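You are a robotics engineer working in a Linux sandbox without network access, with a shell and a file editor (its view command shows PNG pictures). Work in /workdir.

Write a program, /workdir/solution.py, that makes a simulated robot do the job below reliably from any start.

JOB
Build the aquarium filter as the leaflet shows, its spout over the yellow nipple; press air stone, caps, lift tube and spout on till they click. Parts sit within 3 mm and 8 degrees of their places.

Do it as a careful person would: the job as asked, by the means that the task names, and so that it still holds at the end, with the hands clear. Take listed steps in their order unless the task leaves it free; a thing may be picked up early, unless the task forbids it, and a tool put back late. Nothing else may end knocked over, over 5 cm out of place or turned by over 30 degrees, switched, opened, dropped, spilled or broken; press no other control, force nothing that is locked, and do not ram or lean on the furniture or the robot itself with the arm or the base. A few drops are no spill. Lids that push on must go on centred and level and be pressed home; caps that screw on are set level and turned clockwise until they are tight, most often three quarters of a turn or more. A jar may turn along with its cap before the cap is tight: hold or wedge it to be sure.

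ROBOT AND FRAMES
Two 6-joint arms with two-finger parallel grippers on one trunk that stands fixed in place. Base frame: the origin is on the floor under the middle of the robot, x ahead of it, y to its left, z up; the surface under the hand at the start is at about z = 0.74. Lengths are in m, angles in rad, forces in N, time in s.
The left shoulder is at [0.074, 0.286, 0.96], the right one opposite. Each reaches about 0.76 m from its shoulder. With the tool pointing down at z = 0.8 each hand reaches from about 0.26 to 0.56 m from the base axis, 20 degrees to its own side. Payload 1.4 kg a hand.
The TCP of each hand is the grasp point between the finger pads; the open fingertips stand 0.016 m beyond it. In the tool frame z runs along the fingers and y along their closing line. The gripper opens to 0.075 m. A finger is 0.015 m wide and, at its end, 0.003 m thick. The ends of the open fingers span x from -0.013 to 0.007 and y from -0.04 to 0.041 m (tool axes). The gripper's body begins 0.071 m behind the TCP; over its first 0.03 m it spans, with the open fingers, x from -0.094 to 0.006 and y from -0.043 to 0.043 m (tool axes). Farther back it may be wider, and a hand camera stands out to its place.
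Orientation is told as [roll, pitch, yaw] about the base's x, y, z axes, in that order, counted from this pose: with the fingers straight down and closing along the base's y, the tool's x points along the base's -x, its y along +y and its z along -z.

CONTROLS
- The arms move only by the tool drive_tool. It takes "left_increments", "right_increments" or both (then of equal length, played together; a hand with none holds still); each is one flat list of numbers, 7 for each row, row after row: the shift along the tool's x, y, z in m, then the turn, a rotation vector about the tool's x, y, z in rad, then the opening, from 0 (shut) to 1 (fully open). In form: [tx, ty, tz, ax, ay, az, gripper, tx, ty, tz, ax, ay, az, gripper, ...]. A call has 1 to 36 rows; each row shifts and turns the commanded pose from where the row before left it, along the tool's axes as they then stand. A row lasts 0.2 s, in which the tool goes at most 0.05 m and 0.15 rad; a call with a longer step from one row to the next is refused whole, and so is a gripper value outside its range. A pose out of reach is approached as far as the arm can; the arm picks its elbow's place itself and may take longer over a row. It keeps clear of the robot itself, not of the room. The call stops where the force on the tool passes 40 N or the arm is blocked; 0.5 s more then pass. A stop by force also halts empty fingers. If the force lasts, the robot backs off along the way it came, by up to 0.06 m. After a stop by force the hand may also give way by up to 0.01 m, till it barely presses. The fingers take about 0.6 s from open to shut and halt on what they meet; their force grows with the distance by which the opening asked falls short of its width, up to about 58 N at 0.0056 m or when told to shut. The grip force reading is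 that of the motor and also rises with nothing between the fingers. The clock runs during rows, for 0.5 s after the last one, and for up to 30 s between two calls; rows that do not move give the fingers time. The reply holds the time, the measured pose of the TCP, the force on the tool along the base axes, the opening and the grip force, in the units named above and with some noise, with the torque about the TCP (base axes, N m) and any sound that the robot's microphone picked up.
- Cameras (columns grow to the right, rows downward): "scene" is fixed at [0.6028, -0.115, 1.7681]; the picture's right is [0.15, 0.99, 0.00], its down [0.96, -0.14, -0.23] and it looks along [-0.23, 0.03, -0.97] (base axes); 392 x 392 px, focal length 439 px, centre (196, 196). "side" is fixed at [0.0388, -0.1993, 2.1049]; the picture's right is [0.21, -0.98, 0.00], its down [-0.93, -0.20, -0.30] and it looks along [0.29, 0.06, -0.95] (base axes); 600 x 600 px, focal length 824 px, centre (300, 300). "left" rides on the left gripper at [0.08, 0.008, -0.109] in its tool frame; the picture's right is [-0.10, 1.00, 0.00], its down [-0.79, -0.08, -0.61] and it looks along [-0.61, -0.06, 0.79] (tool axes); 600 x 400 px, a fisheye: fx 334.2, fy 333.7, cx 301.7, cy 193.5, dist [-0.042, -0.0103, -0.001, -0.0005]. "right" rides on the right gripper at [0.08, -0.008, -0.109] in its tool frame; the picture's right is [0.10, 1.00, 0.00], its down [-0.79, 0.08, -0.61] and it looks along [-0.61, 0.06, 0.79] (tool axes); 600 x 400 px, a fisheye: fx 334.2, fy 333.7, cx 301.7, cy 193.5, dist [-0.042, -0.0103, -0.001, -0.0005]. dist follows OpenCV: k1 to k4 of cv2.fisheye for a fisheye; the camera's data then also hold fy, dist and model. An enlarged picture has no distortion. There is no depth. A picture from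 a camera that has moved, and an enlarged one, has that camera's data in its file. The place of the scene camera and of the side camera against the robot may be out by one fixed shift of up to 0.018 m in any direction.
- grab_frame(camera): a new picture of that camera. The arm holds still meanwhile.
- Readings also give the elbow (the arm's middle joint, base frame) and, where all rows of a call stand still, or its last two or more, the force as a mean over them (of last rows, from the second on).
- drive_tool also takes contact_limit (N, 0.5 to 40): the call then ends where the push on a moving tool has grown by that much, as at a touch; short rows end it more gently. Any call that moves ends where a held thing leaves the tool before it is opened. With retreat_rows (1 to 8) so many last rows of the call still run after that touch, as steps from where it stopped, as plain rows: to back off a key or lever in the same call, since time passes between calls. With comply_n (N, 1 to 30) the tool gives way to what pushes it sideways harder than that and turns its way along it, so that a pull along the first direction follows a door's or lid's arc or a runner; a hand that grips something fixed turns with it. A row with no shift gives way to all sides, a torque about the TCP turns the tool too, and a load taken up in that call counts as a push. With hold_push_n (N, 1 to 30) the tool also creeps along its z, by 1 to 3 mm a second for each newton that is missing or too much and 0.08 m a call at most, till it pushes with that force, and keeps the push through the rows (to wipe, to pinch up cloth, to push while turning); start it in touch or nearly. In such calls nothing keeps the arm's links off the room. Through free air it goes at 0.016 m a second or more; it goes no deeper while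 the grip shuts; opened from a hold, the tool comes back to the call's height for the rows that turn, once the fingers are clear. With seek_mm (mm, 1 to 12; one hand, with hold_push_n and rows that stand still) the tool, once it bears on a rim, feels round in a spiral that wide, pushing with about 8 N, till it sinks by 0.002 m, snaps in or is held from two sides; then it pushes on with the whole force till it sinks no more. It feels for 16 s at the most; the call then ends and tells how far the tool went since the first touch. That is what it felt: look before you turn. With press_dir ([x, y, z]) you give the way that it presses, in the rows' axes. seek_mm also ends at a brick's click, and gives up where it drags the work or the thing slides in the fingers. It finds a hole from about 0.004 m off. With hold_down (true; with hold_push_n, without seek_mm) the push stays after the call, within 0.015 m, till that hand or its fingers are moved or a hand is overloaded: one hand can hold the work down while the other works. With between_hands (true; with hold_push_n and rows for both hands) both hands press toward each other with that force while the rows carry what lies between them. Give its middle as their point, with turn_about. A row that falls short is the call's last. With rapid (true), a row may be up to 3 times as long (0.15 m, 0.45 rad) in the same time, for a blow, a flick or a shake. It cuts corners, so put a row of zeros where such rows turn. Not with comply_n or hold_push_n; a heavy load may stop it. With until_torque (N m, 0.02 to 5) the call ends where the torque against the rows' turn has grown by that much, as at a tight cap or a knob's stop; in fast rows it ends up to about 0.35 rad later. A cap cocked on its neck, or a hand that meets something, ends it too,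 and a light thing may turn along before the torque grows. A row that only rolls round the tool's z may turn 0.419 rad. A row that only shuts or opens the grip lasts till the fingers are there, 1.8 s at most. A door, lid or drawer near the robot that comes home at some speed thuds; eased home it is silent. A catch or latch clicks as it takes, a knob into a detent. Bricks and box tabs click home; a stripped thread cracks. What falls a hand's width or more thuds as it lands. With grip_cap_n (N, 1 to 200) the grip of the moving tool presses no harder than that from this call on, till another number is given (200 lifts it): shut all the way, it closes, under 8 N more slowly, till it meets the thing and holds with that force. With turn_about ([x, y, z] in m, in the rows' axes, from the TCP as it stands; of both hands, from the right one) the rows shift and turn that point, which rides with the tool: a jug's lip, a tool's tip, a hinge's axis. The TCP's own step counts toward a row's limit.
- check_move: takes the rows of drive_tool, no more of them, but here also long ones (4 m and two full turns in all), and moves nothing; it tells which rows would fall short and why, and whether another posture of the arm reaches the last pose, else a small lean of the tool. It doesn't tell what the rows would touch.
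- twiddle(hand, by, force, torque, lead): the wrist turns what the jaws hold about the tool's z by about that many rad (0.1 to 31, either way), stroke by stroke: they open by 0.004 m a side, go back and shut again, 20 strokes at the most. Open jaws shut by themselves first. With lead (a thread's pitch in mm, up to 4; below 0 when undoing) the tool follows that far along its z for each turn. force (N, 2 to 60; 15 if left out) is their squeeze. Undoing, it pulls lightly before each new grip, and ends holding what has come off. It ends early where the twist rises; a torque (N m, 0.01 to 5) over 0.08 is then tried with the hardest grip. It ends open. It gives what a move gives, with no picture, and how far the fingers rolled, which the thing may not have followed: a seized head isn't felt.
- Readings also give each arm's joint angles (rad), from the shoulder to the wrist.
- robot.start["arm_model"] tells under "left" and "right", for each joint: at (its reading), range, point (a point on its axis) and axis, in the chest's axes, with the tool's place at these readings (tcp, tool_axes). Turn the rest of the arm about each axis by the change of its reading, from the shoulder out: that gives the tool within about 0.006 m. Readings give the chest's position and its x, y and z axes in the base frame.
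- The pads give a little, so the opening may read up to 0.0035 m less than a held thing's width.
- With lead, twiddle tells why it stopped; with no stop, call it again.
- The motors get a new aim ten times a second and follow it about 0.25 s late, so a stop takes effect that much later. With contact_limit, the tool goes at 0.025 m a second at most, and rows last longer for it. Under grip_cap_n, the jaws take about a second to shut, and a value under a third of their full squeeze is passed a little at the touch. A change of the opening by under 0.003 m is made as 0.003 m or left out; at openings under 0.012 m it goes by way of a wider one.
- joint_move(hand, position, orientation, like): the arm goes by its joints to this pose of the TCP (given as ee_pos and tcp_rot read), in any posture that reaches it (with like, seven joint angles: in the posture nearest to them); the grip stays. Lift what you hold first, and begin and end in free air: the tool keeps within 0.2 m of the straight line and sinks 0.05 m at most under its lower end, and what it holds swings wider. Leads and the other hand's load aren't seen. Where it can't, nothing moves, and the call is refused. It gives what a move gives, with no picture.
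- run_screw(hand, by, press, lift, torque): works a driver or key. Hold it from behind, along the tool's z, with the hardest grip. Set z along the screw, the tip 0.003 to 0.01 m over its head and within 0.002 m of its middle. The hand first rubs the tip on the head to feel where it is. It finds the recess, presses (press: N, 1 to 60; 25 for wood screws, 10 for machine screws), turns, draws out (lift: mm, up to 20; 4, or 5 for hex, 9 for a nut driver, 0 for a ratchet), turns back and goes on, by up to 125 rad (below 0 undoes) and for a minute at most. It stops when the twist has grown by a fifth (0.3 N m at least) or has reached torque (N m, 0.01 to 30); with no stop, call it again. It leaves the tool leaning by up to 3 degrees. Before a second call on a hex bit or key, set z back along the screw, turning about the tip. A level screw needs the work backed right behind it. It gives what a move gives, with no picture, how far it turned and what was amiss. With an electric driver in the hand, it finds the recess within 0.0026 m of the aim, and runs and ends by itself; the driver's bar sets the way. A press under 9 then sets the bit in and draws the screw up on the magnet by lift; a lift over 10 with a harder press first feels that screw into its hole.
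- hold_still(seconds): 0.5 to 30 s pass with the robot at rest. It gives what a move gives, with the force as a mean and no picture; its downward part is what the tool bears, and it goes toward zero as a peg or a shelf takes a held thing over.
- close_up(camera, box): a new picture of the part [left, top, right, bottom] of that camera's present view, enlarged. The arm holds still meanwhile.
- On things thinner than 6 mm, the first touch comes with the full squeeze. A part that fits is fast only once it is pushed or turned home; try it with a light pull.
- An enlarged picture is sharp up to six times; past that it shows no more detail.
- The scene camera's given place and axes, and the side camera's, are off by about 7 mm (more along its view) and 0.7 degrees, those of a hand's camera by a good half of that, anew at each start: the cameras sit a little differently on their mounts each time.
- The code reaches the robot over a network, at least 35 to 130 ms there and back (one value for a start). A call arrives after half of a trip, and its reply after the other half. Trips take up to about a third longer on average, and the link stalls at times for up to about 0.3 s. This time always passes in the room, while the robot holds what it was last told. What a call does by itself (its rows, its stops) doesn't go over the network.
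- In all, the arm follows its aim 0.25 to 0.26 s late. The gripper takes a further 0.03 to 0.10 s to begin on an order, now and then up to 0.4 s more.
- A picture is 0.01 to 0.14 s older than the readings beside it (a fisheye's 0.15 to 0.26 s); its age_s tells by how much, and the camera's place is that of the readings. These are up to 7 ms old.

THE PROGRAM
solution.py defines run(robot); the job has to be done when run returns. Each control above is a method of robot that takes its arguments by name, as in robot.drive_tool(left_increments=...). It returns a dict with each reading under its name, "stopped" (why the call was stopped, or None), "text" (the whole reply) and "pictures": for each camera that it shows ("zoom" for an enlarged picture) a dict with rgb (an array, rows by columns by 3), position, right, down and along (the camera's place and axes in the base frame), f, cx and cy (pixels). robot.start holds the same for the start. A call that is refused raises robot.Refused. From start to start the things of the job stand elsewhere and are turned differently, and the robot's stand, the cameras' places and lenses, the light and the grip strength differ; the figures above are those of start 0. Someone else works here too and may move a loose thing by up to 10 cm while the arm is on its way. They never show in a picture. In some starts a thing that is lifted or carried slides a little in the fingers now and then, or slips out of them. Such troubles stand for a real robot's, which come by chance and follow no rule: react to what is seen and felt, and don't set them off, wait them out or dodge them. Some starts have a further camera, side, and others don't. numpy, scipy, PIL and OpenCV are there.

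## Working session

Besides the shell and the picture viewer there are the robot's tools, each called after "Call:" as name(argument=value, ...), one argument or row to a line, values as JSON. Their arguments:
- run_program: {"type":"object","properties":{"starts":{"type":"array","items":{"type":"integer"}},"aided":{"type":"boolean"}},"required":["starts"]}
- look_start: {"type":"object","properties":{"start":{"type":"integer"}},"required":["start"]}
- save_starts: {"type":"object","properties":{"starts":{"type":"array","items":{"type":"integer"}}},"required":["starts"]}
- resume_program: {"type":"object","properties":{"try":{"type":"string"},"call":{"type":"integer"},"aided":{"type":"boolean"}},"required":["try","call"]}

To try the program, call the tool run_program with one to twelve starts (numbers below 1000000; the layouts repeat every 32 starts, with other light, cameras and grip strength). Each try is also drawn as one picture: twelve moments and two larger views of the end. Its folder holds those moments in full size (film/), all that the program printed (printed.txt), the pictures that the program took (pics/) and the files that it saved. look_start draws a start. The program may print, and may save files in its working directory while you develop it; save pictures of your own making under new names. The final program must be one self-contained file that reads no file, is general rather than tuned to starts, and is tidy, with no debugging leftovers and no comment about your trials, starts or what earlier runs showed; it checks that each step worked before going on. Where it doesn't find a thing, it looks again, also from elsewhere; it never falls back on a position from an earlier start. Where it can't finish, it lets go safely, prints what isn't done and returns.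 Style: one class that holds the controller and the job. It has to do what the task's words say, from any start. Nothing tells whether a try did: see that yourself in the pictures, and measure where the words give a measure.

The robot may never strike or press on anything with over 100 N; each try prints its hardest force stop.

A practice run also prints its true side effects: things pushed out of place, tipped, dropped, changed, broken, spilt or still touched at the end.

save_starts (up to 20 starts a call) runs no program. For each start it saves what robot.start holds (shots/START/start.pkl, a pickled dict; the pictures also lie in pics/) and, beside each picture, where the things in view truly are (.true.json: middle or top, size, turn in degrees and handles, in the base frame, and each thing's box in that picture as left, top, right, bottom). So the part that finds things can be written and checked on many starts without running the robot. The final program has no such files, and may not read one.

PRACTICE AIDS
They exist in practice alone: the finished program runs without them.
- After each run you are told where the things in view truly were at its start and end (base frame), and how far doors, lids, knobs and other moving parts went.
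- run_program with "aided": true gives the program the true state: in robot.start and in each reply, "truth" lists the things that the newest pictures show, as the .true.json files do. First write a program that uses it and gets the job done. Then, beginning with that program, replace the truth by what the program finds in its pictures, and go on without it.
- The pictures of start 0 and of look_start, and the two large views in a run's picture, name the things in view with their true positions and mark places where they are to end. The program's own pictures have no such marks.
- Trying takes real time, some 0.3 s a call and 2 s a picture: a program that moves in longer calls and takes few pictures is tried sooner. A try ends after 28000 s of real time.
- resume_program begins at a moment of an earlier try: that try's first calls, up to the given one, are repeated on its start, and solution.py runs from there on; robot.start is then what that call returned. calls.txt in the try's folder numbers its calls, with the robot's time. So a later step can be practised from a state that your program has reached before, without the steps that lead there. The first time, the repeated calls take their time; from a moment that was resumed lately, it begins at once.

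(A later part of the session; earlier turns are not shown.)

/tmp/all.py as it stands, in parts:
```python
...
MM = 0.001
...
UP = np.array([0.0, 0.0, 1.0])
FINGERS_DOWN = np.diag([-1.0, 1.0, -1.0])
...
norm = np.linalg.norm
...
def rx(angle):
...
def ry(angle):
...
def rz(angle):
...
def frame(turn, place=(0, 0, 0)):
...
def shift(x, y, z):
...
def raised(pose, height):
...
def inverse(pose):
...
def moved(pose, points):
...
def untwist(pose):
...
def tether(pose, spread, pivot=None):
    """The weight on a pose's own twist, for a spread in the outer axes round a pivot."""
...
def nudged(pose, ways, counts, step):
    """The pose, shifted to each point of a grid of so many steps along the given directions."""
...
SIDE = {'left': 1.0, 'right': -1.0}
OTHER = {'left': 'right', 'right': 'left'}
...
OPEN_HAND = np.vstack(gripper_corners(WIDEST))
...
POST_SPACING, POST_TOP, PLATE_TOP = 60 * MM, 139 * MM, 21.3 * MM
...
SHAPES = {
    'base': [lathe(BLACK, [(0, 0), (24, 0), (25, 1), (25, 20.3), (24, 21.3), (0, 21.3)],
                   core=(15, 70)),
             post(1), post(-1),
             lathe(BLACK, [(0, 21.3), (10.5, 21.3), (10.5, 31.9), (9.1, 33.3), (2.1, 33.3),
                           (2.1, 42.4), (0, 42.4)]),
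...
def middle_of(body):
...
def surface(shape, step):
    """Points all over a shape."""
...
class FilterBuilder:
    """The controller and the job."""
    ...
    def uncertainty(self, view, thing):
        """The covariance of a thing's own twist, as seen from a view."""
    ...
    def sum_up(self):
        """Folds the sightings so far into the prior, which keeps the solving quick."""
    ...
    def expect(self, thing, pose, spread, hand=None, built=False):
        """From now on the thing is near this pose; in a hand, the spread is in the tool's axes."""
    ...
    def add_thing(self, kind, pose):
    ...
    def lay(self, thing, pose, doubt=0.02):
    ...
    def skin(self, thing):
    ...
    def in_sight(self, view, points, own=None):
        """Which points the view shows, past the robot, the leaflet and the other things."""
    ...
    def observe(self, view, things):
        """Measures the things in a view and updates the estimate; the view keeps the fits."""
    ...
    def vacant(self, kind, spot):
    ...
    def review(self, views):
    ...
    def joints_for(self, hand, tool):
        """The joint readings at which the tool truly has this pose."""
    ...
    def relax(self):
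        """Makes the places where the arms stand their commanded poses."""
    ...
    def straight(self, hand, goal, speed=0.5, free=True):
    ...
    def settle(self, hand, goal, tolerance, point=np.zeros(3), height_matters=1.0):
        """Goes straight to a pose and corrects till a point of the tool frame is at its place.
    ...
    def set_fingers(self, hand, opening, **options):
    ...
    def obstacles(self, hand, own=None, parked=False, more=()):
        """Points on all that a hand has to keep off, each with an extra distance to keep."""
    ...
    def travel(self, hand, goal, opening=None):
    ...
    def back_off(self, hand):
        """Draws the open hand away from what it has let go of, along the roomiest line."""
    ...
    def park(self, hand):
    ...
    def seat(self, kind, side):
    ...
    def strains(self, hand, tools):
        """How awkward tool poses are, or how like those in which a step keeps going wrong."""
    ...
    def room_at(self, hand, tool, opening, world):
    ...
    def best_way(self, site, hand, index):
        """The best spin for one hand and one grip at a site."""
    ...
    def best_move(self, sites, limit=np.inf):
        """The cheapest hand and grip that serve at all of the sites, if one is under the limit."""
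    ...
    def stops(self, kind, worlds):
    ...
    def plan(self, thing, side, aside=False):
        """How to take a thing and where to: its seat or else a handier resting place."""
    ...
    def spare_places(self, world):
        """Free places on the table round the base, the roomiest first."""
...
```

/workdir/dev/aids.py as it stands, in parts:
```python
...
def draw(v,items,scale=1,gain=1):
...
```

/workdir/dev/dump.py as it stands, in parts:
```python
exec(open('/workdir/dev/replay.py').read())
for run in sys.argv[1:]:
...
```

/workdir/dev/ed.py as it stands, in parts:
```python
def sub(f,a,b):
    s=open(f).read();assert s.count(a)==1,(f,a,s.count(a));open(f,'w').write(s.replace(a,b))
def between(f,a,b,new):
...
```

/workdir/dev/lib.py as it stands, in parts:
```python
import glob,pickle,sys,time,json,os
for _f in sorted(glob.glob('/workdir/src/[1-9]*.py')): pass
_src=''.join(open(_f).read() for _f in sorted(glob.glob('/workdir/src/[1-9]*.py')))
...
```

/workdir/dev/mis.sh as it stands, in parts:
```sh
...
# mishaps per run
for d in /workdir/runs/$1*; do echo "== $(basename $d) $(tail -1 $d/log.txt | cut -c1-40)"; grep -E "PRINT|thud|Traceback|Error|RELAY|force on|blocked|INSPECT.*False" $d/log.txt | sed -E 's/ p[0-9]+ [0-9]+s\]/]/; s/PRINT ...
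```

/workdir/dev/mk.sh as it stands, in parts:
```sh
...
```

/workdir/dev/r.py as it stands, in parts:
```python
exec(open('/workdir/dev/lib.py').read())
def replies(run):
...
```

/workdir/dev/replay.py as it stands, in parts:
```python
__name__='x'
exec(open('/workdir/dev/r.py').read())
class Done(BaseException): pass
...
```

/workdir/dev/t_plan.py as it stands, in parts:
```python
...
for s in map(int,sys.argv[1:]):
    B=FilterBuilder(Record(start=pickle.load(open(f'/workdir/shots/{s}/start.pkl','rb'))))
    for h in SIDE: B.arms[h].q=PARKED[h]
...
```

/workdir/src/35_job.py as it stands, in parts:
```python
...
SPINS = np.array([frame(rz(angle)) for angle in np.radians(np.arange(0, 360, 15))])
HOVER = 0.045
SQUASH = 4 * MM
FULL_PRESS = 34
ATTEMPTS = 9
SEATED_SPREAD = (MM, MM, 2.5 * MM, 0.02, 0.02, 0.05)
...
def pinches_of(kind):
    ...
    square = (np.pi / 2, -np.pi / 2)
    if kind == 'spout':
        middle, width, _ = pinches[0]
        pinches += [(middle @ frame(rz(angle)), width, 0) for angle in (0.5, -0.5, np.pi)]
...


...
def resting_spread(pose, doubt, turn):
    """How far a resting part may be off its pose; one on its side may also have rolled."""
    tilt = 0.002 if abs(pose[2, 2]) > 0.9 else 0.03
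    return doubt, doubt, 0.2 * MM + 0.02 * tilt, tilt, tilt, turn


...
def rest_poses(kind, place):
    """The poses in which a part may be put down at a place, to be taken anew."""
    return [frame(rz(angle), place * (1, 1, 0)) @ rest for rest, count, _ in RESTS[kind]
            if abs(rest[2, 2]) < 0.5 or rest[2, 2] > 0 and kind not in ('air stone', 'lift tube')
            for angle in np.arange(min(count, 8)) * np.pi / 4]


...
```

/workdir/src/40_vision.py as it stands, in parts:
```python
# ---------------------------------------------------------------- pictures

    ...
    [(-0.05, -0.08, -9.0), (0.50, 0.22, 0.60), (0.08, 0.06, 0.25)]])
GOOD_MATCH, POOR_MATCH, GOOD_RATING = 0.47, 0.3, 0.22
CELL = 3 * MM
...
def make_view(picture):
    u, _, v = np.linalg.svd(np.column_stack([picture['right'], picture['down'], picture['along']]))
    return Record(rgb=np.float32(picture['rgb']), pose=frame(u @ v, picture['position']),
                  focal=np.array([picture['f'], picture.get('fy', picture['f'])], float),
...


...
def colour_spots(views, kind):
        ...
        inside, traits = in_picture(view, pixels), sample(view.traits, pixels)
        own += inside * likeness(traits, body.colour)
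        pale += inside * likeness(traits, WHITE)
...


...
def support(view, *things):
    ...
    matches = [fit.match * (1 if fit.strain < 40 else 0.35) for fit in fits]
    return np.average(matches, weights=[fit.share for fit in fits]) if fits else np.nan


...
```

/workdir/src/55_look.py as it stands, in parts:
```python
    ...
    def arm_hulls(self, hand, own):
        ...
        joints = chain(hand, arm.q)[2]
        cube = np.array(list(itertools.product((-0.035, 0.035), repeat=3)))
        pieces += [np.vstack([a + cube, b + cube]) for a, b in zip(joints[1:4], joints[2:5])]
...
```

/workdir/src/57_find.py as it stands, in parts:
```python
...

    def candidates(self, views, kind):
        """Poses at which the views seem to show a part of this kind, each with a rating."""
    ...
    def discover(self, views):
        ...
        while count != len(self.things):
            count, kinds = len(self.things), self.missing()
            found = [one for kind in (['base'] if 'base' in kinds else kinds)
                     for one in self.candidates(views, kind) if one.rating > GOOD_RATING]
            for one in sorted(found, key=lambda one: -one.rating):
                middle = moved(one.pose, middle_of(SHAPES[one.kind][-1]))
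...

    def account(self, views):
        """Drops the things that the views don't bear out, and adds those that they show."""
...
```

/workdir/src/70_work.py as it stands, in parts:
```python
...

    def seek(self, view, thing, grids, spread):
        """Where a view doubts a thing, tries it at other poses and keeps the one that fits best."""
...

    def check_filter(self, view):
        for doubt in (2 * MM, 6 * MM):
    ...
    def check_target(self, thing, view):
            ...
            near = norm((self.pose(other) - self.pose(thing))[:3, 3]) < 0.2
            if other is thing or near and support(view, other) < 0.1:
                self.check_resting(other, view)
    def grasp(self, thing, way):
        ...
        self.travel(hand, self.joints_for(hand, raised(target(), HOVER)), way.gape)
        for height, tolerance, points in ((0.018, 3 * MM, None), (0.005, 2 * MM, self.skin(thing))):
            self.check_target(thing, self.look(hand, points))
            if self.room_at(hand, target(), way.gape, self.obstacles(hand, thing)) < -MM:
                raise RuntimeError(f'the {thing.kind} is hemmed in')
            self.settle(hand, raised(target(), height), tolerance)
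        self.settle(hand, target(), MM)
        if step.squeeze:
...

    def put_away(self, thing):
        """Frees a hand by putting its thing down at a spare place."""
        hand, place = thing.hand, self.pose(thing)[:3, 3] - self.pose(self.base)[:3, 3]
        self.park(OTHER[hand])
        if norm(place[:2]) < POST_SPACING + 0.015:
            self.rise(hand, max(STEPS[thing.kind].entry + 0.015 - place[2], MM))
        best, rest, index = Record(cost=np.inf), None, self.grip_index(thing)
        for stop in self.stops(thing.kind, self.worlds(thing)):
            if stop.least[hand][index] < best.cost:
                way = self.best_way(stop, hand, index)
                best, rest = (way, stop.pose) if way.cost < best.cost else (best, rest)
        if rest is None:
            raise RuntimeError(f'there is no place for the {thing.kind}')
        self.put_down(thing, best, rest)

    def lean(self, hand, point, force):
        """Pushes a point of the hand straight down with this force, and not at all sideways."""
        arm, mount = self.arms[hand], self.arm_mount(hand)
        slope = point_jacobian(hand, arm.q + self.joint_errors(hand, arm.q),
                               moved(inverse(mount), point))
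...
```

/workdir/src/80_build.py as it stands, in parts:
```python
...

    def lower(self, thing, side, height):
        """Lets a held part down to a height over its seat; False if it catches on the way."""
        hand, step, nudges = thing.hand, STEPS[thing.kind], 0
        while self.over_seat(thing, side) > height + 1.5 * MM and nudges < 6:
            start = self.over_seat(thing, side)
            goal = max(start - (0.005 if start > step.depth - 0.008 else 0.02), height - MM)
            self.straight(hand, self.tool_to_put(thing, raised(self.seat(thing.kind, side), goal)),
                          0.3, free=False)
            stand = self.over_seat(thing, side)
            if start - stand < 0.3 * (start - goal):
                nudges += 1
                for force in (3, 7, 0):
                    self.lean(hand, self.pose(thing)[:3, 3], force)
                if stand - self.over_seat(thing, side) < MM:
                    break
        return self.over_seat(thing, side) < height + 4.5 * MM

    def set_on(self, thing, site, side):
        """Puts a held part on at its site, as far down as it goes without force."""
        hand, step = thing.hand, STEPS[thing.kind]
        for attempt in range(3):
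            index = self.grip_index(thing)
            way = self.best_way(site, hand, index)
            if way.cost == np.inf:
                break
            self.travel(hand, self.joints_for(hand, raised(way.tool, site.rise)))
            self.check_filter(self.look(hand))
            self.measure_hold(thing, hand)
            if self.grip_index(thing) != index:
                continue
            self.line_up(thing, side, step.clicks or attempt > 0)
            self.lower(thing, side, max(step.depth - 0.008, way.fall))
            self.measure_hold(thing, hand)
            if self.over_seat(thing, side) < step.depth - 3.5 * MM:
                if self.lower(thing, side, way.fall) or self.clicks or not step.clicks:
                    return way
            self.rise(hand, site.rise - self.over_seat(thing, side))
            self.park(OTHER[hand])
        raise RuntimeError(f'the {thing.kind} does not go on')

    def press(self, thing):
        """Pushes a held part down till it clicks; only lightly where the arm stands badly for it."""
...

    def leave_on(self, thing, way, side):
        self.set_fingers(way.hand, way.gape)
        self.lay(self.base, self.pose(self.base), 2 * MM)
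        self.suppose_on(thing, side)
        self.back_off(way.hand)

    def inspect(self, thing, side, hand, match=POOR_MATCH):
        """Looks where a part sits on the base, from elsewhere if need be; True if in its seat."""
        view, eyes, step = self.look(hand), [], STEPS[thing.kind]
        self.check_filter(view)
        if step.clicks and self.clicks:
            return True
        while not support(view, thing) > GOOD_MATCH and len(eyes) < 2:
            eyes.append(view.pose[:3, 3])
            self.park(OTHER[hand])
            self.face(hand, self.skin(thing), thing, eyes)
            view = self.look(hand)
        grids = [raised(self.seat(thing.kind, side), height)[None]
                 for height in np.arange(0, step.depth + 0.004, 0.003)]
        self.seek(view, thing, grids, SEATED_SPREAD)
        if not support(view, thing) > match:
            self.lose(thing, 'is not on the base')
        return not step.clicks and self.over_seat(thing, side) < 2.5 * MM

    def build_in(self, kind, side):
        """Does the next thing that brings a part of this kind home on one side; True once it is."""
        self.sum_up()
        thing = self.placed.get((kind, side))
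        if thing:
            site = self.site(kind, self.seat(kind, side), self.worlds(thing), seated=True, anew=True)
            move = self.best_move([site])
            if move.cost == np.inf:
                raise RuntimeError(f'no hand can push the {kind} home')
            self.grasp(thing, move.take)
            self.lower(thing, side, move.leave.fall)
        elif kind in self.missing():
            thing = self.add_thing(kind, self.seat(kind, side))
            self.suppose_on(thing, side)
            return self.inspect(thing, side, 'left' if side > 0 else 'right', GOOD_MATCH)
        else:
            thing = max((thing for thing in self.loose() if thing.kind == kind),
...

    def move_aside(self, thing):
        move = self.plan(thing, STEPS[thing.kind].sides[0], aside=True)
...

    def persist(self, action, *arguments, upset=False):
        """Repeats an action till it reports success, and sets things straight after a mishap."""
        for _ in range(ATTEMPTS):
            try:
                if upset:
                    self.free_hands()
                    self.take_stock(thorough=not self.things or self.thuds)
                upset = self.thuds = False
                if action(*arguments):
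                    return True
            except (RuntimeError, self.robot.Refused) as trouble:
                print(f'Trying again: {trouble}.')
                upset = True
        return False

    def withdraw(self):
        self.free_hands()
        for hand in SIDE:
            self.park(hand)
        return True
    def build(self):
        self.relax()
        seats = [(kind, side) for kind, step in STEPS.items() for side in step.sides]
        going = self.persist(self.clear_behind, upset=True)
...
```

```bash
cd /workdir && cat > /tmp/e.py <<'E'
exec(open('/workdir/dev/ed.py').read())
sub('src/40_vision.py','GOOD_MATCH, POOR_MATCH, GOOD_RATING = 0.47, 0.3, 0.22','GOOD_MATCH, FAIR_MATCH, POOR_MATCH, NO_MATCH = 0.47, 0.36, 0.27, 0.15\nGOOD_RATING = 0.22')
sub('src/40_vision.py','own += inside * likeness(traits, body.colour)','own += inside * sample(view.bare, pixels) * likeness(traits, body.colour)')
sub('src/40_vision.py','''    return np.average(matches, weights=[fit.share for fit in fits]) if fits else np.nan
''','''    shares = [fit.share for fit in fits]
    return np.average(matches, weights=shares) if sum(shares) > 0.25 else np.nan
''')
sub('src/57_find.py','''    def candidates(''','''    def bare_pixels(self, view):
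        """Which pixels of a view show none of the known things."""
        bare = np.ones(view.rgb.shape[:2], np.float32)
        for thing in self.things:
            for body in SHAPES[thing.kind]:
                pixels = pixels_of(view, moved(self.pose(thing), surface([body], 0.01)))
                cv2.fillConvexPoly(bare, cv2.convexHull(np.int32(pixels.round())), 0)
        return bare

    def candidates(''')
sub('src/57_find.py','''            count, kinds = len(self.things), self.missing()
''','''            count, kinds = len(self.things), self.missing()
            for view in views:
                view.bare = self.bare_pixels(view)
''')
between('src/70_work.py','    def seek(','    def check_filter(','''    def refit(self, view, thing, poses, spread):
        """Tries a thing at these poses, and keeps the best one if it fits plainly better."""
        match, link = np.fmax(GOOD_MATCH, support(view, thing) + 0.09), thing.link
        for pose in poses:
            self.expect(thing, pose, spread, thing.hand, thing.built)
            fit = self.fit(view, thing, pose, self.uncertainty(view, thing))
            if fit and fit.match > match:
                match, link = fit.match, thing.link
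        thing.link = link
        self.observe(view, self.things)

    def seek(self, view, thing, grids, spread):
        """Where a view doubts a thing, searches grids of other poses for it."""
        if support(view, thing) < GOOD_MATCH:
            poses = best_of(view, thing.kind, grids, 2 * MM)
            self.refit(view, thing, [self.pose(thing), *poses], spread)

    def check_resting(self, thing, view):
        """Follows a loose thing that was nudged, and gives up one that is gone."""
        pose = self.pose(thing)
        spread = resting_spread(pose, 3 * MM, 0.06)
        turned = [frame(rz(angle) @ pose[:3, :3], pose[:3, 3]) for angle in np.linspace(-0.4, 0.4, 9)]
        self.seek(view, thing, [nudged(one, np.eye(3)[:2], (8, 8), 2 * MM) for one in turned], spread)
        if thing.kind == 'air stone':
            self.refit(view, thing, [self.pose(thing) @ COLLAR_AT_OTHER_END], spread)
        if support(view, thing) < POOR_MATCH:
            self.lose(thing, 'is not where it was')

''')
sub('src/35_job.py','HOVER = 0.045\n',"COLLAR_AT_OTHER_END = frame(rx(np.pi), 2 * middle_of(SHAPES['air stone'][-1]))\nHOVER = 0.045\n")
sub('src/70_work.py','near and support(view, other) < 0.1:','near and support(view, other) < NO_MATCH:')
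sub('src/70_work.py','''        for height, tolerance, points in ((0.018, 3 * MM, None), (0.005, 2 * MM, self.skin(thing))):
            self.check_target(thing, self.look(hand, points))
            if self.room_at(hand, target(), way.gape, self.obstacles(hand, thing)) < -MM:
                raise RuntimeError(f'the {thing.kind} is hemmed in')
            self.settle(hand, raised(target(), height), tolerance)
''','''        self.check_target(thing, self.look(hand))
        if (norm(untwist(inverse(way.tool) @ target())[3:]) > 0.45
                or self.room_at(hand, target(), way.gape, self.obstacles(hand, thing)) < -MM):
            raise RuntimeError(f'the {thing.kind} needs another grip')
        self.settle(hand, raised(target(), 0.018), 3 * MM)
        if any(fit.match < NO_MATCH for fit in fits_of([self.look(hand, self.skin(thing))], [thing])):
            self.lose(thing, 'is gone')
        self.settle(hand, raised(target(), 0.005), 2 * MM)
''')
between('src/70_work.py','    def put_away(','    def lean(','''    def put_away(self, thing):
        """Frees a hand by putting its thing down at a spare place, if possible as it can rest."""
        hand, place = thing.hand, self.pose(thing)[:3, 3] - self.pose(self.base)[:3, 3]
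        self.park(OTHER[hand])
        if norm(place[:2]) < POST_SPACING + 0.015:
            self.rise(hand, max(STEPS[thing.kind].entry + 0.015 - place[2], MM))
        worlds, index = self.worlds(thing), self.grip_index(thing)
        hold = inverse(self.tool(hand)) @ self.pose(thing)
        tool = frame(rz(-SIDE[hand]) @ FINGERS_DOWN, self.spare_places(worlds[hand])[0])
        lowest = free_height(tool, np.vstack([OPEN_HAND, moved(hold, SKIN[thing.kind])]))
        best = Record(cost=np.inf, tool=raised(tool, 2 * MM - lowest), gape=thing.way.gape)
        rest = best.tool @ hold
        for stop in self.stops(thing.kind, worlds):
            if stop.least[hand][index] < best.cost:
                way = self.best_way(stop, hand, index)
                best, rest = (way, stop.pose) if way.cost < best.cost else (best, rest)
        self.put_down(thing, best, rest)

''')
between('src/80_build.py','    def lower(','    def press(','''    def lower(self, thing, side, height):
        """Lets a held part down to a height over its seat; False if it catches on the way."""
        hand, step = thing.hand, STEPS[thing.kind]
        for _ in range(16):
            start = self.over_seat(thing, side)
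            if start < height + 1.5 * MM:
                break
            goal = max(start - (0.005 if start > step.depth - 0.008 else 0.02), height - MM)
            self.straight(hand, self.tool_to_put(thing, raised(self.seat(thing.kind, side), goal)),
                          0.3, free=False)
            stand = self.over_seat(thing, side)
            if step.squeeze and start - stand < 0.3 * (start - goal):
                for force in (3, 7, 0) if step.clicks else (3, 0):
                    self.lean(hand, self.pose(thing)[:3, 3], force)
                if stand - self.over_seat(thing, side) < MM:
                    break
        return self.over_seat(thing, side) < height + 4.5 * MM

    def engage(self, thing, side, fall):
        """Lowers a lined-up part a little way on; True if it is then seen to be on, and upright."""
        depth = STEPS[thing.kind].depth
        height = max(depth - 0.008, fall)
        self.lower(thing, side, height)
        self.measure_hold(thing, thing.hand)
        return (self.over_seat(thing, side) < 0.55 * depth + 0.45 * height
                and self.pose(thing)[2, 2] > np.cos(0.2))

    def set_on(self, thing, site, side):
        """Puts a held part on at its site, as far down as it goes without force."""
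        hand, step = thing.hand, STEPS[thing.kind]
        for attempt in range(4):
            index = self.grip_index(thing)
            way = self.best_way(site, hand, index)
            if way.cost == np.inf:
                break
            self.travel(hand, self.joints_for(hand, raised(way.tool, site.rise)))
            self.check_filter(self.look(hand))
            self.measure_hold(thing, hand)
            if self.grip_index(thing) != index:
                continue
            self.line_up(thing, side, step.clicks or not step.squeeze or attempt > 0)
            if self.engage(thing, side, way.fall):
                if self.lower(thing, side, way.fall) or not step.clicks:
                    return way
            if step.clicks and self.clicks:
                return way
            self.rise(hand, site.rise - self.over_seat(thing, side))
            self.park(OTHER[hand])
        raise RuntimeError(f'the {thing.kind} does not go on')

''')
sub('src/80_build.py','''                self.lean(hand, self.pose(thing)[:3, 3], force)
        self.lean(hand, self.pose(thing)[:3, 3], 0)
''','''                self.lean(hand, self.pose(thing)[:3, 3], force)

    def tamp(self, thing, side):
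        """Pushes a part down its post with the fingertips; returns the hand that did it."""
        step, worlds = STEPS[thing.kind], self.worlds(thing)
        opening, rise = step.holds[0, 1] - 0.014, step.depth + 0.02
        holds = [raised(spin @ frame(ry(-tilt) @ FINGERS_DOWN), HEIGHT[thing.kind])
                 @ shift(-0.004, 0, -0.016) for spin in SPINS for tilt in (0, 0.3, 0.6, 0.9)]

        def cost(choice):
            hand, tool = choice[0], self.seat(thing.kind, side) @ choice[1]
            return (self.strains(hand, tool) + self.strains(hand, raised(tool, rise))
                    + 3 * np.exp(-self.room_at(hand, tool, opening, worlds[hand]) / (3 * MM)))

        hand, hold = min(itertools.product(SIDE, holds), key=cost)
        self.park(OTHER[hand])
        self.suppose_on(thing, side, step.depth)
        self.travel(hand, self.joints_for(hand, raised(self.seat(thing.kind, side) @ hold, rise)),
                    opening)
        self.check_filter(self.look(hand))
        self.settle(hand, raised(self.seat(thing.kind, side) @ hold, rise - 0.005), 2 * MM)
        for height in np.linspace(step.depth, MM, 5):
            self.straight(hand, raised(self.seat(thing.kind, side) @ hold, height), 0.3, free=False)
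        self.suppose_on(thing, side)
        self.rise(hand, POST_TOP - step.seat)
        return hand
''')
between('src/80_build.py','    def leave_on(','    def move_aside(','''    def leave_on(self, thing, way, side):
        self.lean(way.hand, self.pose(thing)[:3, 3], 0)
        self.set_fingers(way.hand, way.gape)
        self.lay(self.base, self.pose(self.base), 2 * MM)
        self.suppose_on(thing, side)
        self.back_off(way.hand)

    def inspect(self, thing, side, hand, may_hang=False):
        """Looks where a part sits on the base, from elsewhere if need be; True if it is home."""
        views, step = [self.look(hand)], STEPS[thing.kind]
        self.check_filter(views[0])
        if step.clicks and self.clicks:
            return True
        while not support(views[-1], thing) > GOOD_MATCH and len(views) < 3:
            self.park(OTHER[hand])
            self.face(hand, self.skin(thing), thing, [view.pose[:3, 3] for view in views])
            views.append(self.look(hand))
        grids = [raised(self.seat(thing.kind, side), height)[None]
                 for height in np.arange(0, step.depth + 0.004, 0.003)]
        self.seek(views[-1], thing, grids, SEATED_SPREAD)
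        seen = any(support(view, thing) > FAIR_MATCH for view in views)
        if not (seen or may_hang):
            self.lose(thing, 'is not on the base')
        return seen and not step.clicks and self.over_seat(thing, side) < 2.5 * MM

    def build_in(self, kind, side):
        """Does the next thing that brings a part of this kind home on one side; True once it is."""
        self.sum_up()
        thing, clicks = self.placed.get((kind, side)), STEPS[kind].clicks
        if not thing and kind in self.missing():
            thing = self.add_thing(kind, self.seat(kind, side))
            self.suppose_on(thing, side)
            return self.inspect(thing, side, 'left' if side > 0 else 'right', not clicks)
        if thing and not clicks:
            return self.inspect(thing, side, self.tamp(thing, side))
        if thing:
            site = self.site(kind, self.seat(kind, side), self.worlds(thing), seated=True, anew=True)
            move = self.best_move([site])
            if move.cost == np.inf:
                raise RuntimeError(f'no hand can push the {kind} home')
            self.grasp(thing, move.take)
            self.lower(thing, side, 0)
        else:
            thing = max((thing for thing in self.loose() if thing.kind == kind),
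                        key=lambda thing: side * self.pose(thing)[:3, 3] @ self.pose(self.base)[:3, 1])
            move = self.plan(thing, side)
            if move.cost == np.inf:
                return self.make_room(thing)
            self.take(thing, move.take)
            if not move.goal.seated:
                self.put_down(thing, move.leave, move.goal.pose)
                return False
            move.leave = self.set_on(thing, move.goal, side)
        if clicks:
            self.press(thing)
        self.leave_on(thing, move.leave, side)
        return self.inspect(thing, side, move.leave.hand, not clicks)

''')
between('src/80_build.py','    def persist(','    def withdraw(','''    def persist(self, action, *arguments, upset=False):
        """Repeats an action till it reports success, and sets things straight after a mishap."""
        self.mishaps = []
        for _ in range(ATTEMPTS):
            try:
                if upset:
                    self.relax()
                    self.free_hands()
                    self.take_stock(not self.things or self.thuds or len(self.mishaps) % 3 == 2)
                upset = self.thuds = False
                if action(*arguments):
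                    return True
            except (RuntimeError, self.robot.Refused) as trouble:
                print(f'Trying again: {trouble}.')
                self.mishaps.append({hand: self.tool(hand) for hand in SIDE})
                upset = True
        return False

''')
sub('src/80_build.py','''        self.relax()
        seats =''','''        seats =''')
sub('src/35_job.py','ATTEMPTS = 9','ATTEMPTS = 12')
E
python3 /tmp/e.py
cat > dev/snap.py <<'E'
# replay with old source up to an account() call; pickle state and views
import sys
src=open('/workdir/dev/lib.py').read().replace('/workdir/src/','/workdir/old/%s/'%sys.argv[1])
__name__='x';exec(src);exec(open('/workdir/dev/r.py').read().split('\n',1)[1]);exec(open('/workdir/dev/replay.py').read().split('\n',2)[2])
run,tag,call=sys.argv[2],sys.argv[3],int(sys.argv[4]);B=restore(run,tag);old=FilterBuilder.account
def acc(s,views):
    if s.robot.i>=call: s.robot=None;pickle.dump((vars(s),views),open('/workdir/dev/snap_%s.pkl'%run,'wb'));sys.exit()
    old(s,views)
FilterBuilder.account=acc
B.persist(B.build_in,*B.at)
E
pkill -f dump.py; (python3 dev/snap.py src_020 020_start72 black1 375 &  python3 dev/snap.py src_020 020_start69 black-1 629; wait); ls -la dev/snap*
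```

```text
Trying again: the black sponge is not on the base.
Trying again: the black sponge is not on the base.
-rw-r--r-- 1 agent agent       626 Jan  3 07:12 dev/snap.py
-rw-r--r-- 1 agent agent 129610899 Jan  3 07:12 dev/snap_020_start69.pkl
-rw-r--r-- 1 agent agent 191173304 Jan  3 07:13 dev/snap_020_start72.pklTraceback (most recent call last):
  File "/tmp/all.py", line 1984, in persist
    self.take_stock(thorough=not self.things or self.thuds)
    ~~~~~~~~~~~~~~~^^^^^^^^^^^^^^^^^^^^^^^^^^^^^^^^^^^^^^^^
  File "/tmp/all.py", line 1264, in take_stock
    self.account(views)
    ~~~~~~~~~~~~^^^^^^^
  File "/workdir/dev/snap.py", line 7, in acc
    if s.robot.i>=call: s.robot=None;pickle.dump((vars(s),views),open('/workdir/dev/snap_%s.pkl'%run,'wb'));sys.exit()
                                                                                                            ~~~~~~~~^^
SystemExit

During handling of the above exception, another exception occurred:

Traceback (most recent call last):
  File "/workdir/dev/snap.py", line 10, in <module>
    B.persist(B.build_in,*B.at)
    ~~~~~~~~~^^^^^^^^^^^^^^^^^^
  File "/tmp/all.py", line 1988, in persist
    except (RuntimeError, self.robot.Refused) as trouble:
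                          ^^^^^^^^^^^^^^^^^^
AttributeError: 'NoneType' object has no attribute 'Refused'
Traceback (most recent call last):
  File "/tmp/all.py", line 1984, in persist
    self.take_stock(thorough=not self.things or self.thuds)
    ~~~~~~~~~~~~~~~^^^^^^^^^^^^^^^^^^^^^^^^^^^^^^^^^^^^^^^^
  File "/tmp/all.py", line 1266, in take_stock
    self.account(views + self.survey('left') + self.survey('right'))
    ~~~~~~~~~~~~^^^^^^^^^^^^^^^^^^^^^^^^^^^^^^^^^^^^^^^^^^^^^^^^^^^^
  File "/workdir/dev/snap.py", line 7, in acc
    if s.robot.i>=call: s.robot=None;pickle.dump((vars(s),views),open('/workdir/dev/snap_%s.pkl'%run,'wb'));sys.exit()
                                                                                                            ~~~~~~~~^^
SystemExit

During handling of the above exception, another exception occurred:

Traceback (most recent call last):
  File "/workdir/dev/snap.py", line 10, in <module>
    B.persist(B.build_in,*B.at)
    ~~~~~~~~~^^^^^^^^^^^^^^^^^^
  File "/tmp/all.py", line 1988, in persist
    except (RuntimeError, self.robot.Refused) as trouble:
                          ^^^^^^^^^^^^^^^^^^
AttributeError: 'NoneType' object has no attribute 'Refused'
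```

```bash
cd /workdir && sed -i 's/sys.exit()/os._exit(0)/; s/pickle.dump((vars(s),views),open(\(.*\),.wb.));/f=open(\1,"wb");pickle.dump((vars(s),views),f);f.close();/' dev/snap.py; cat > dev/t_disc.py <<'E'
exec(open('/workdir/dev/lib.py').read())
oc=FilterBuilder.candidates
def cand(s,views,kind):
    r=oc(s,views,kind)
    for c in sorted(r,key=lambda c:-c.rating)[:5]: print('  ',kind,'%.2f'%c.rating,moved(c.pose,HEIGHT[kind]/2*UP),c.pose[:3,2].round(2))
    return r
FilterBuilder.candidates=cand
for run in sys.argv[1:]:
    d,views=pickle.load(open('dev/snap_%s.pkl'%run,'rb'));B=FilterBuilder.__new__(FilterBuilder);vars(B).update(d);B.mishaps=[]
    print(run,len(views),B.missing());B.account(views);print(B.missing())
E
python3 dev/t_disc.py 020_start69 020_start72
```

```text
020_start69 2 ['black sponge']
   black sponge 0.24 [ 0.41  -0.054  0.757] [-0. -0.  1.]
   black sponge 0.20 [ 0.751 -0.376  0.768] [-0.45  0.89  0.  ]
   black sponge 0.20 [ 0.751 -0.376  0.768] [ 0.45 -0.89 -0.  ]
   black sponge 0.17 [ 0.415 -0.054  0.768] [ 1.    0.06 -0.04]
   black sponge 0.15 [ 0.415 -0.053  0.768] [ 0.92  0.39 -0.03]
[]
020_start72 16 ['black sponge']
   black sponge 0.07 [0.368 0.04  0.768] [ 0.94 -0.33  0.02]
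   black sponge 0.06 [0.358 0.034 0.764] [-0.98 -0.16 -0.08]
   black sponge 0.05 [ 0.161 -0.087  0.758] [-0. -0.  1.]
   black sponge 0.05 [ 0.153 -0.093  0.768] [0.32 0.95 0.04]
   black sponge 0.05 [0.354 0.017 0.766] [-0.9   0.44 -0.04]
['black sponge']
```

```bash
cd /workdir && sed -n '/def draw/,/^def [a-z]/p' dev/aids.py | head -20; cat > /tmp/a.py <<'E'
exec(open('/workdir/dev/lib.py').read())
ims=[]
for run,c in (('020_start72',(.379,.029,.767)),('020_start69',(.415,-.054,.767))):
    d,views=pickle.load(open('dev/snap_%s.pkl'%run,'rb'));B=FilterBuilder.__new__(FilterBuilder);vars(B).update(d);B.mishaps=[]
    B.review(views)
    for v in views: v.bare=B.bare_pixels(v)
    sp=colour_spots(views,'black sponge');print(sp[:6],[B.vacant('black sponge',s) for s in sp[:6]])
    spot=sp[norm(sp-c,axis=1).argmin()]
    sh=sorted([v for v in views if B.in_sight(v,spot[None])[0]],key=lambda view: norm(view.pose[:3, 3] - spot) / view.focal[0])
    P=likely_poses(sh[0],'black sponge',spot)
    for v in sh[:8]:
        im=draw(v,[('black sponge',p) for p,_ in P[1:2]],1,190);p=pixels_of(v,np.array(c));r=0.07*v.focal[0]/norm(v.pose[:3,3]-c)
        ims.append(cv2.resize(cv2.getRectSubPix(np.uint8(im),(int(2*r),int(2*r)),tuple(p)),(290,290)))
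cv2.imwrite('pics/v.jpg',np.vstack([np.hstack(ims[:5]),np.hstack((ims[5:]+ims)[:5])]))
E
python3 /tmp/a.py
```

```text
def draw(v,items,scale=1,gain=1):
    im=cv2.resize((v.rgb[...,::-1]*gain).clip(0,255).astype(np.uint8),None,fx=scale,fy=scale,interpolation=cv2.INTER_CUBIC)
    for kind,T in items:
        M=inverse(v.pose)@T;cam=inverse(M)[:3,3]
        if M[2,3]<.01: continue
        X=shape_edges(SHAPES[kind],cam,norm(cam)/v.focal[0]*6/scale);uv,n=edge_lines(v,M,X)
        for p,s in zip((uv+.5)*scale-.5,X['outline']):
            if abs(p).max()<5000: cv2.circle(im,(int(round(p[0])),int(round(p[1]))),1,(0,0,255) if s else (0,255,255),-1)
    return im
def tpose(t):
[[ 0.378  0.028  0.768]
 [ 0.645  0.154  0.768]
 [ 0.15   0.619  0.768]
 [ 0.651 -0.044  0.768]
 [ 0.525  0.31   0.768]
 [ 0.822  0.208  0.768]] [True, True, True, True, True, True]
[[ 0.168  0.433  0.768]
 [ 0.897  0.358  0.768]
 [ 0.177  0.028  0.768]
 [ 0.414 -0.053  0.768]
 [ 0.741 -0.389  0.768]
 [ 0.291  0.178  0.768]] [True, True, True, True, True, True]
```

View /workdir/pics/v.jpg

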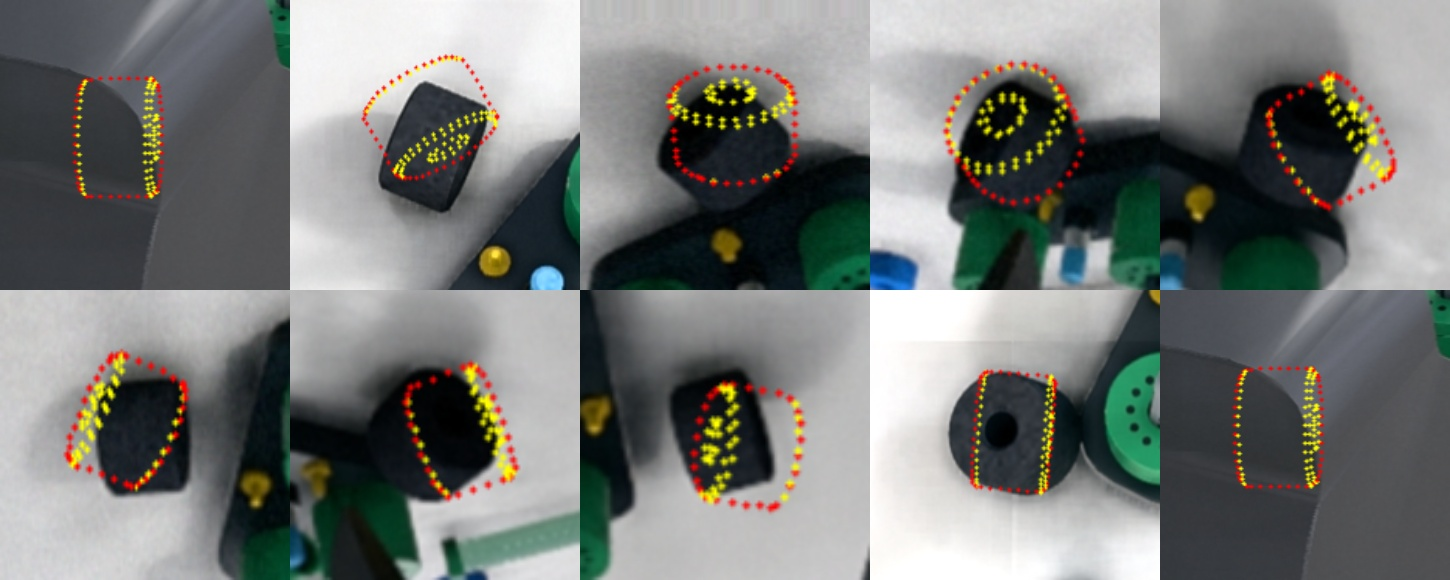

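```bash
cd /workdir && cat > /tmp/a.py <<'E'
exec(open('/workdir/dev/lib.py').read())
ims=[]
box=np.array(list(itertools.product((-.1,.16),(-.1,.1),(.96,1.3,1.5))))
for d in sorted(glob.glob('shots/*')):
    s=pickle.load(open(d+'/start.pkl','rb'))
    for c in ('side','scene'):
      if c in s['pictures'] and s['pictures'][c]['position'][0]<0.3:
        v=make_view(s['pictures'][c]);im=np.uint8(v.rgb[...,::-1]).copy()
        for z in (.96,1.3,1.5): cv2.polylines(im,[np.int32(pixels_of(v,np.array([(-.1,-.1,z),(.1,-.1,z),(.1,.1,z),(-.1,.1,z)])))],1,(0,0,255),1)
        im=cv2.resize(im,(300,300),interpolation=cv2.INTER_AREA);cv2.putText(im,'%s %s %s'%(d[6:],c,v.pose[:3,3].round(2)),(2,14),0,.42,(255,0,255),1);ims.append((v.pose[0,3],im))
print(len(ims),len(glob.glob('shots/*')));ims=[i for _,i in sorted(ims,key=lambda a:a[0])]
cv2.imwrite('pics/v.jpg',np.vstack([np.hstack(ims[:5]),np.hstack((ims[5:]+ims)[:5])]))
print(json.load(open(glob.glob('runs/020_start72/pics/*side.json')[0])))
E
python3 /tmp/a.py
```

```text
37 32
{'position': [0.1858, -0.7582, 1.4156], 'right': [0.9226, -0.3858, 0.0], 'down': [-0.2277, -0.5446, -0.8072], 'along': [0.3114, 0.7448, -0.5902], 'f': 635.3, 'cx': 300.0, 'cy': 300.0, 'age_s': 0.099}
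```

View /workdir/pics/v.jpg

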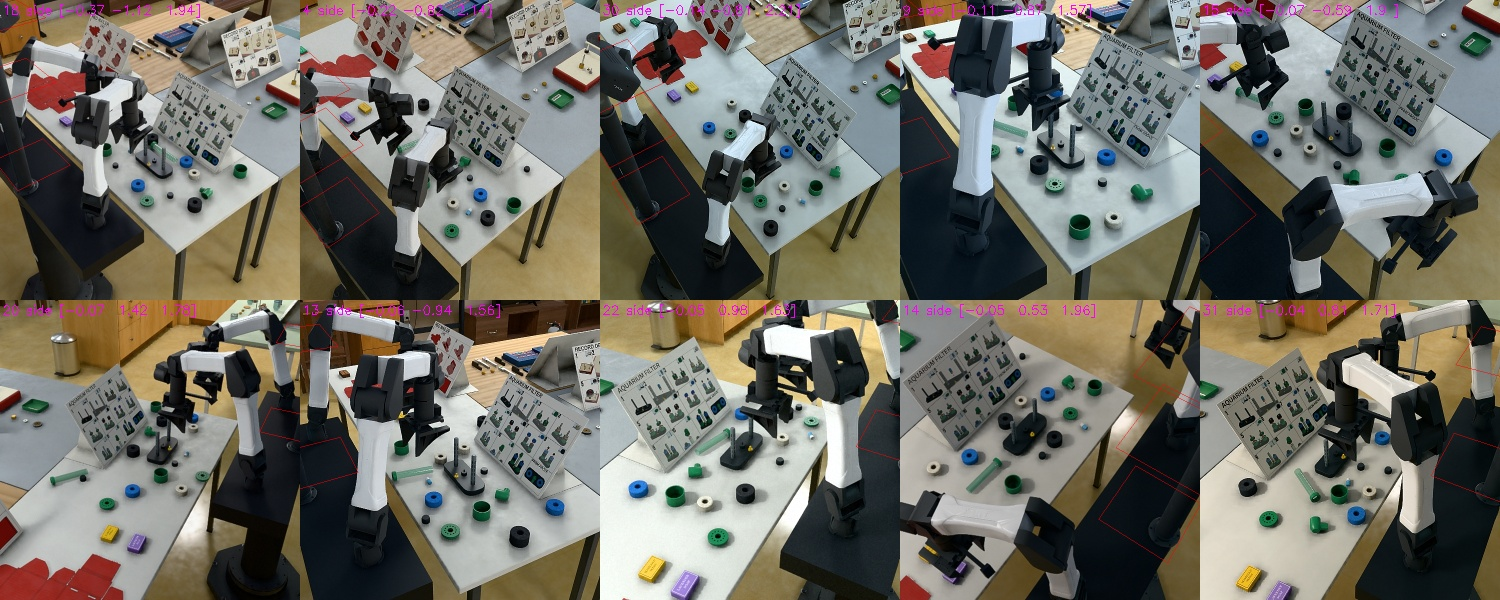

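```bash
cd /workdir && cat > /tmp/e.py <<'E'
exec(open('/workdir/dev/ed.py').read())
sub('src/55_look.py','(-0.035, 0.035)','(-0.06, 0.06)')
between('src/57_find.py','    def candidates(','    def account(','''    def candidate(self, views, kind, pose):
        """Fits a part that seems to rest at a pose to the first view, and rates it in all."""
        fits = []
        for view in views:
            pose = fits[0].pose if fits else pose
            hold = tether(pose, resting_spread(pose, MM if fits else 2 * MM, 0.05),
                          moved(pose, middle_of(SHAPES[kind][-1])))
            fit = self.fit(view, Record(kind=kind, hand=None), pose, np.linalg.inv(hold))
            fits += [fit] if fit else []
        return Record(kind=kind, pose=fits[0].pose if fits else pose, rating=mean_rating(fits))

    def candidates(self, views, kind, lead):
        """The poses at which a part of this kind may be, as its lead-th sharpest view has it."""
        spots, found = colour_spots(views, kind)[:60], []
        shown = np.transpose([self.in_sight(view, spots) for view in views])
        spots = [(spot, list(itertools.compress(views, seen))) for spot, seen in zip(spots, shown)
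                 if seen.sum() > lead and self.vacant(kind, spot)]
        for spot, showing in spots[:7]:
            showing.sort(key=lambda view: norm(view.pose[:3, 3] - spot) / view.focal[0])
            for pose, likelihood in likely_poses(showing[lead], kind, spot):
                found.append(self.candidate(showing[lead:lead + 5], kind, pose))
                found[-1].rating *= likelihood
        return found

    def discover(self, views, lead=0):
        """Adds the missing parts that the views show, the plainest first."""
        count, kinds = len(self.things), self.missing()
        for view in views:
            view.bare = self.bare_pixels(view)
        found = [one for kind in (['base'] if 'base' in kinds else kinds)
                 for one in self.candidates(views, kind, lead) if one.rating > GOOD_RATING]
        for one in sorted(found, key=lambda one: -one.rating):
            middle = moved(one.pose, middle_of(SHAPES[one.kind][-1]))
            if one.kind in self.missing() and self.vacant(one.kind, middle):
                self.add_thing(one.kind, one.pose)
        lead += count == len(self.things)
        if self.missing() and lead < min(len(views), 3):
            self.discover(views, lead)

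''')
sub('src/35_job.py','''    if kind == 'spout':
        ways += [(ry''','''    if kind in ('cup', 'ring', 'lid', 'black sponge', 'blue sponge'):
        ways.append((ry(0.45), 12, LEANING))
    if kind == 'spout':
        ways += [(ry''')
sub('src/35_job.py','HOVER = 0.045\n','LEANING = 0.7\nHOVER = 0.045\n')
sub('src/35_job.py','''    """How far a resting part may be off its pose; one on its side may also have rolled."""
    tilt = 0.002 if abs(pose[2, 2]) > 0.9 else 0.03
''','''    """How far a part that stands, leans or lies on its side may be off its pose."""
    tilt = 0.002 if abs(pose[2, 2]) > 0.98 else 0.08 if abs(pose[2, 2]) > 0.3 else 0.03
''')
sub('src/35_job.py','''@ rest for rest, count, _ in RESTS[kind]
            if abs(rest[2, 2]) < 0.5 or rest[2, 2] > 0 and''','''@ rest for rest, count, _ in RESTS[kind]
            if abs(rest[2, 2]) < 0.5 or rest[2, 2] == 1 and''')
E
python3 /tmp/e.py; sed -i 's/def cand(s,views,kind)/def cand(s,views,kind,l)/; s/oc(s,views,kind)/oc(s,views,kind,l)/; s/\[:5\]/[:3]/' dev/t_disc.py; time python3 dev/t_disc.py 020_start69 020_start72; cat dev/t_plan*.py | head -40
```

```text
020_start69 2 ['black sponge']
   black sponge 0.44 [ 0.415 -0.054  0.768] [-0.36 -0.19  0.91]
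   black sponge 0.34 [ 0.415 -0.054  0.768] [-0.36 -0.19  0.91]
   black sponge 0.31 [ 0.415 -0.054  0.769] [ 0.49 -0.02  0.87]
[]
020_start72 16 ['black sponge']
   black sponge 0.06 [0.367 0.04  0.768] [ 0.96 -0.29  0.03]
   black sponge 0.05 [ 0.161 -0.087  0.758] [-0. -0.  1.]
   black sponge 0.04 [0.359 0.034 0.765] [-0.99 -0.09 -0.08]
   black sponge 0.55 [0.379 0.028 0.768] [-0.97 -0.26  0.  ]
   black sponge 0.54 [0.379 0.028 0.768] [ 0.97  0.26 -0.  ]
   black sponge 0.44 [0.377 0.025 0.768] [1.   0.07 0.  ]
[]
exec(open('/workdir/dev/lib.py').read())
for s in map(int,sys.argv[1:]):
    B=FilterBuilder(Record(start=pickle.load(open(f'/workdir/shots/{s}/start.pkl','rb'))))
    for h in SIDE: B.arms[h].q=PARKED[h]
    for t in shot_truth(s):
        k,T=tpose(t)
        if k=='air stone': T[2,3]=.747
        th=B.add_thing(k,T)
    out=[];t0=time.time()
    fmt=lambda m:' %.1f%s(%d,%d>%d)'%(m.cost,m.take.hand[0],*np.degrees([np.arccos(-m.take.tool[2,2]),np.arcsin(abs(m.take.tool[2,1])),np.arccos(-m.leave.tool[2,2])]).round())
    for th in B.others(B.base):
        c=B.taking_cost(th,True)
        if c>4 and c>B.taking_cost(th)+1.5:
            m=B.plan(th,STEPS[th.kind].sides[0],True);out.append('EARLY %s %.1f'%(th.kind,c)+(fmt(m) if m.cost<np.inf else 'FAIL'))
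            if m.cost<np.inf: B.lay(th,m.goal.pose)
    for k,step in STEPS.items():
        for side in step.sides:
            L=[t for t in B.things if t.kind==k and not t.built]
            if not L: out.append(k+' unseen');continue
            th=max(L,key=lambda t:B.pose(t)[1,3]*side);o=''
            for i in range(4):
                m=B.plan(th,side)
                if m.cost==np.inf: o+=' FAIL%s'%B.pose(th)[:2,2:].T.round(2).tolist();break
                o+=fmt(m)
                if m.goal.seated: break
                B.lay(th,m.goal.pose)
            B.expect(th,B.seat(k,side),[MM]*6,built=True);B.placed[k,side]=th
            if step.clicks:
                m2=B.best_move([B.site(k,B.seat(k,side),B.worlds(th),True,.3)]);w=m2.take
                o+=' P%.0f/%d'%(press_limit(w.hand,B.joints_for(w.hand,w.tool),B.seat(k,side)[:3,3]),np.degrees(np.arccos(-w.tool[2,2])))
            if len(step.sides)==1 or m.cost>2.8 or i: out.append(k[:4]+o)
    print(s,'%.0fs'%(time.time()-t0),' | '.join(out),flush=True)
exec(open('/workdir/dev/lib.py').read())
def setup(s,upto):
    B=FilterBuilder(Record(start=pickle.load(open(f'/workdir/shots/{s}/start.pkl','rb'))))
    for h in SIDE: B.arms[h].q=PARKED[h]
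    for t in shot_truth(s):
        k,T=tpose(t)
        if k=='air stone': T[2,3]=.747
        th=B.add_thing(k,T)
real	0m34.720s
user	0m58.169s
sys	0m0.468s
```

```bash
cd /workdir && rm -f dev/snap_*.pkl; rm -rf runs/017* runs/019* runs/021* runs/022*; cat >> dev/x5.py <<'E'
@wrap('tamp')
def _(s,go,thing,side): log('TAMP',thing.kind,side);return go()
E
sed -i 's/PRINT|thud/PRINT|TAMP|out of reach|thud/' dev/mis.sh; dev/mk.sh x5; cp -r src old/src_023; (OMP_NUM_THREADS=1 nice python3 dev/t_plan.py $(seq 0 31) > /tmp/plan.txt 2>&1 &) ; sleep 1
```

```text
(no output)
```

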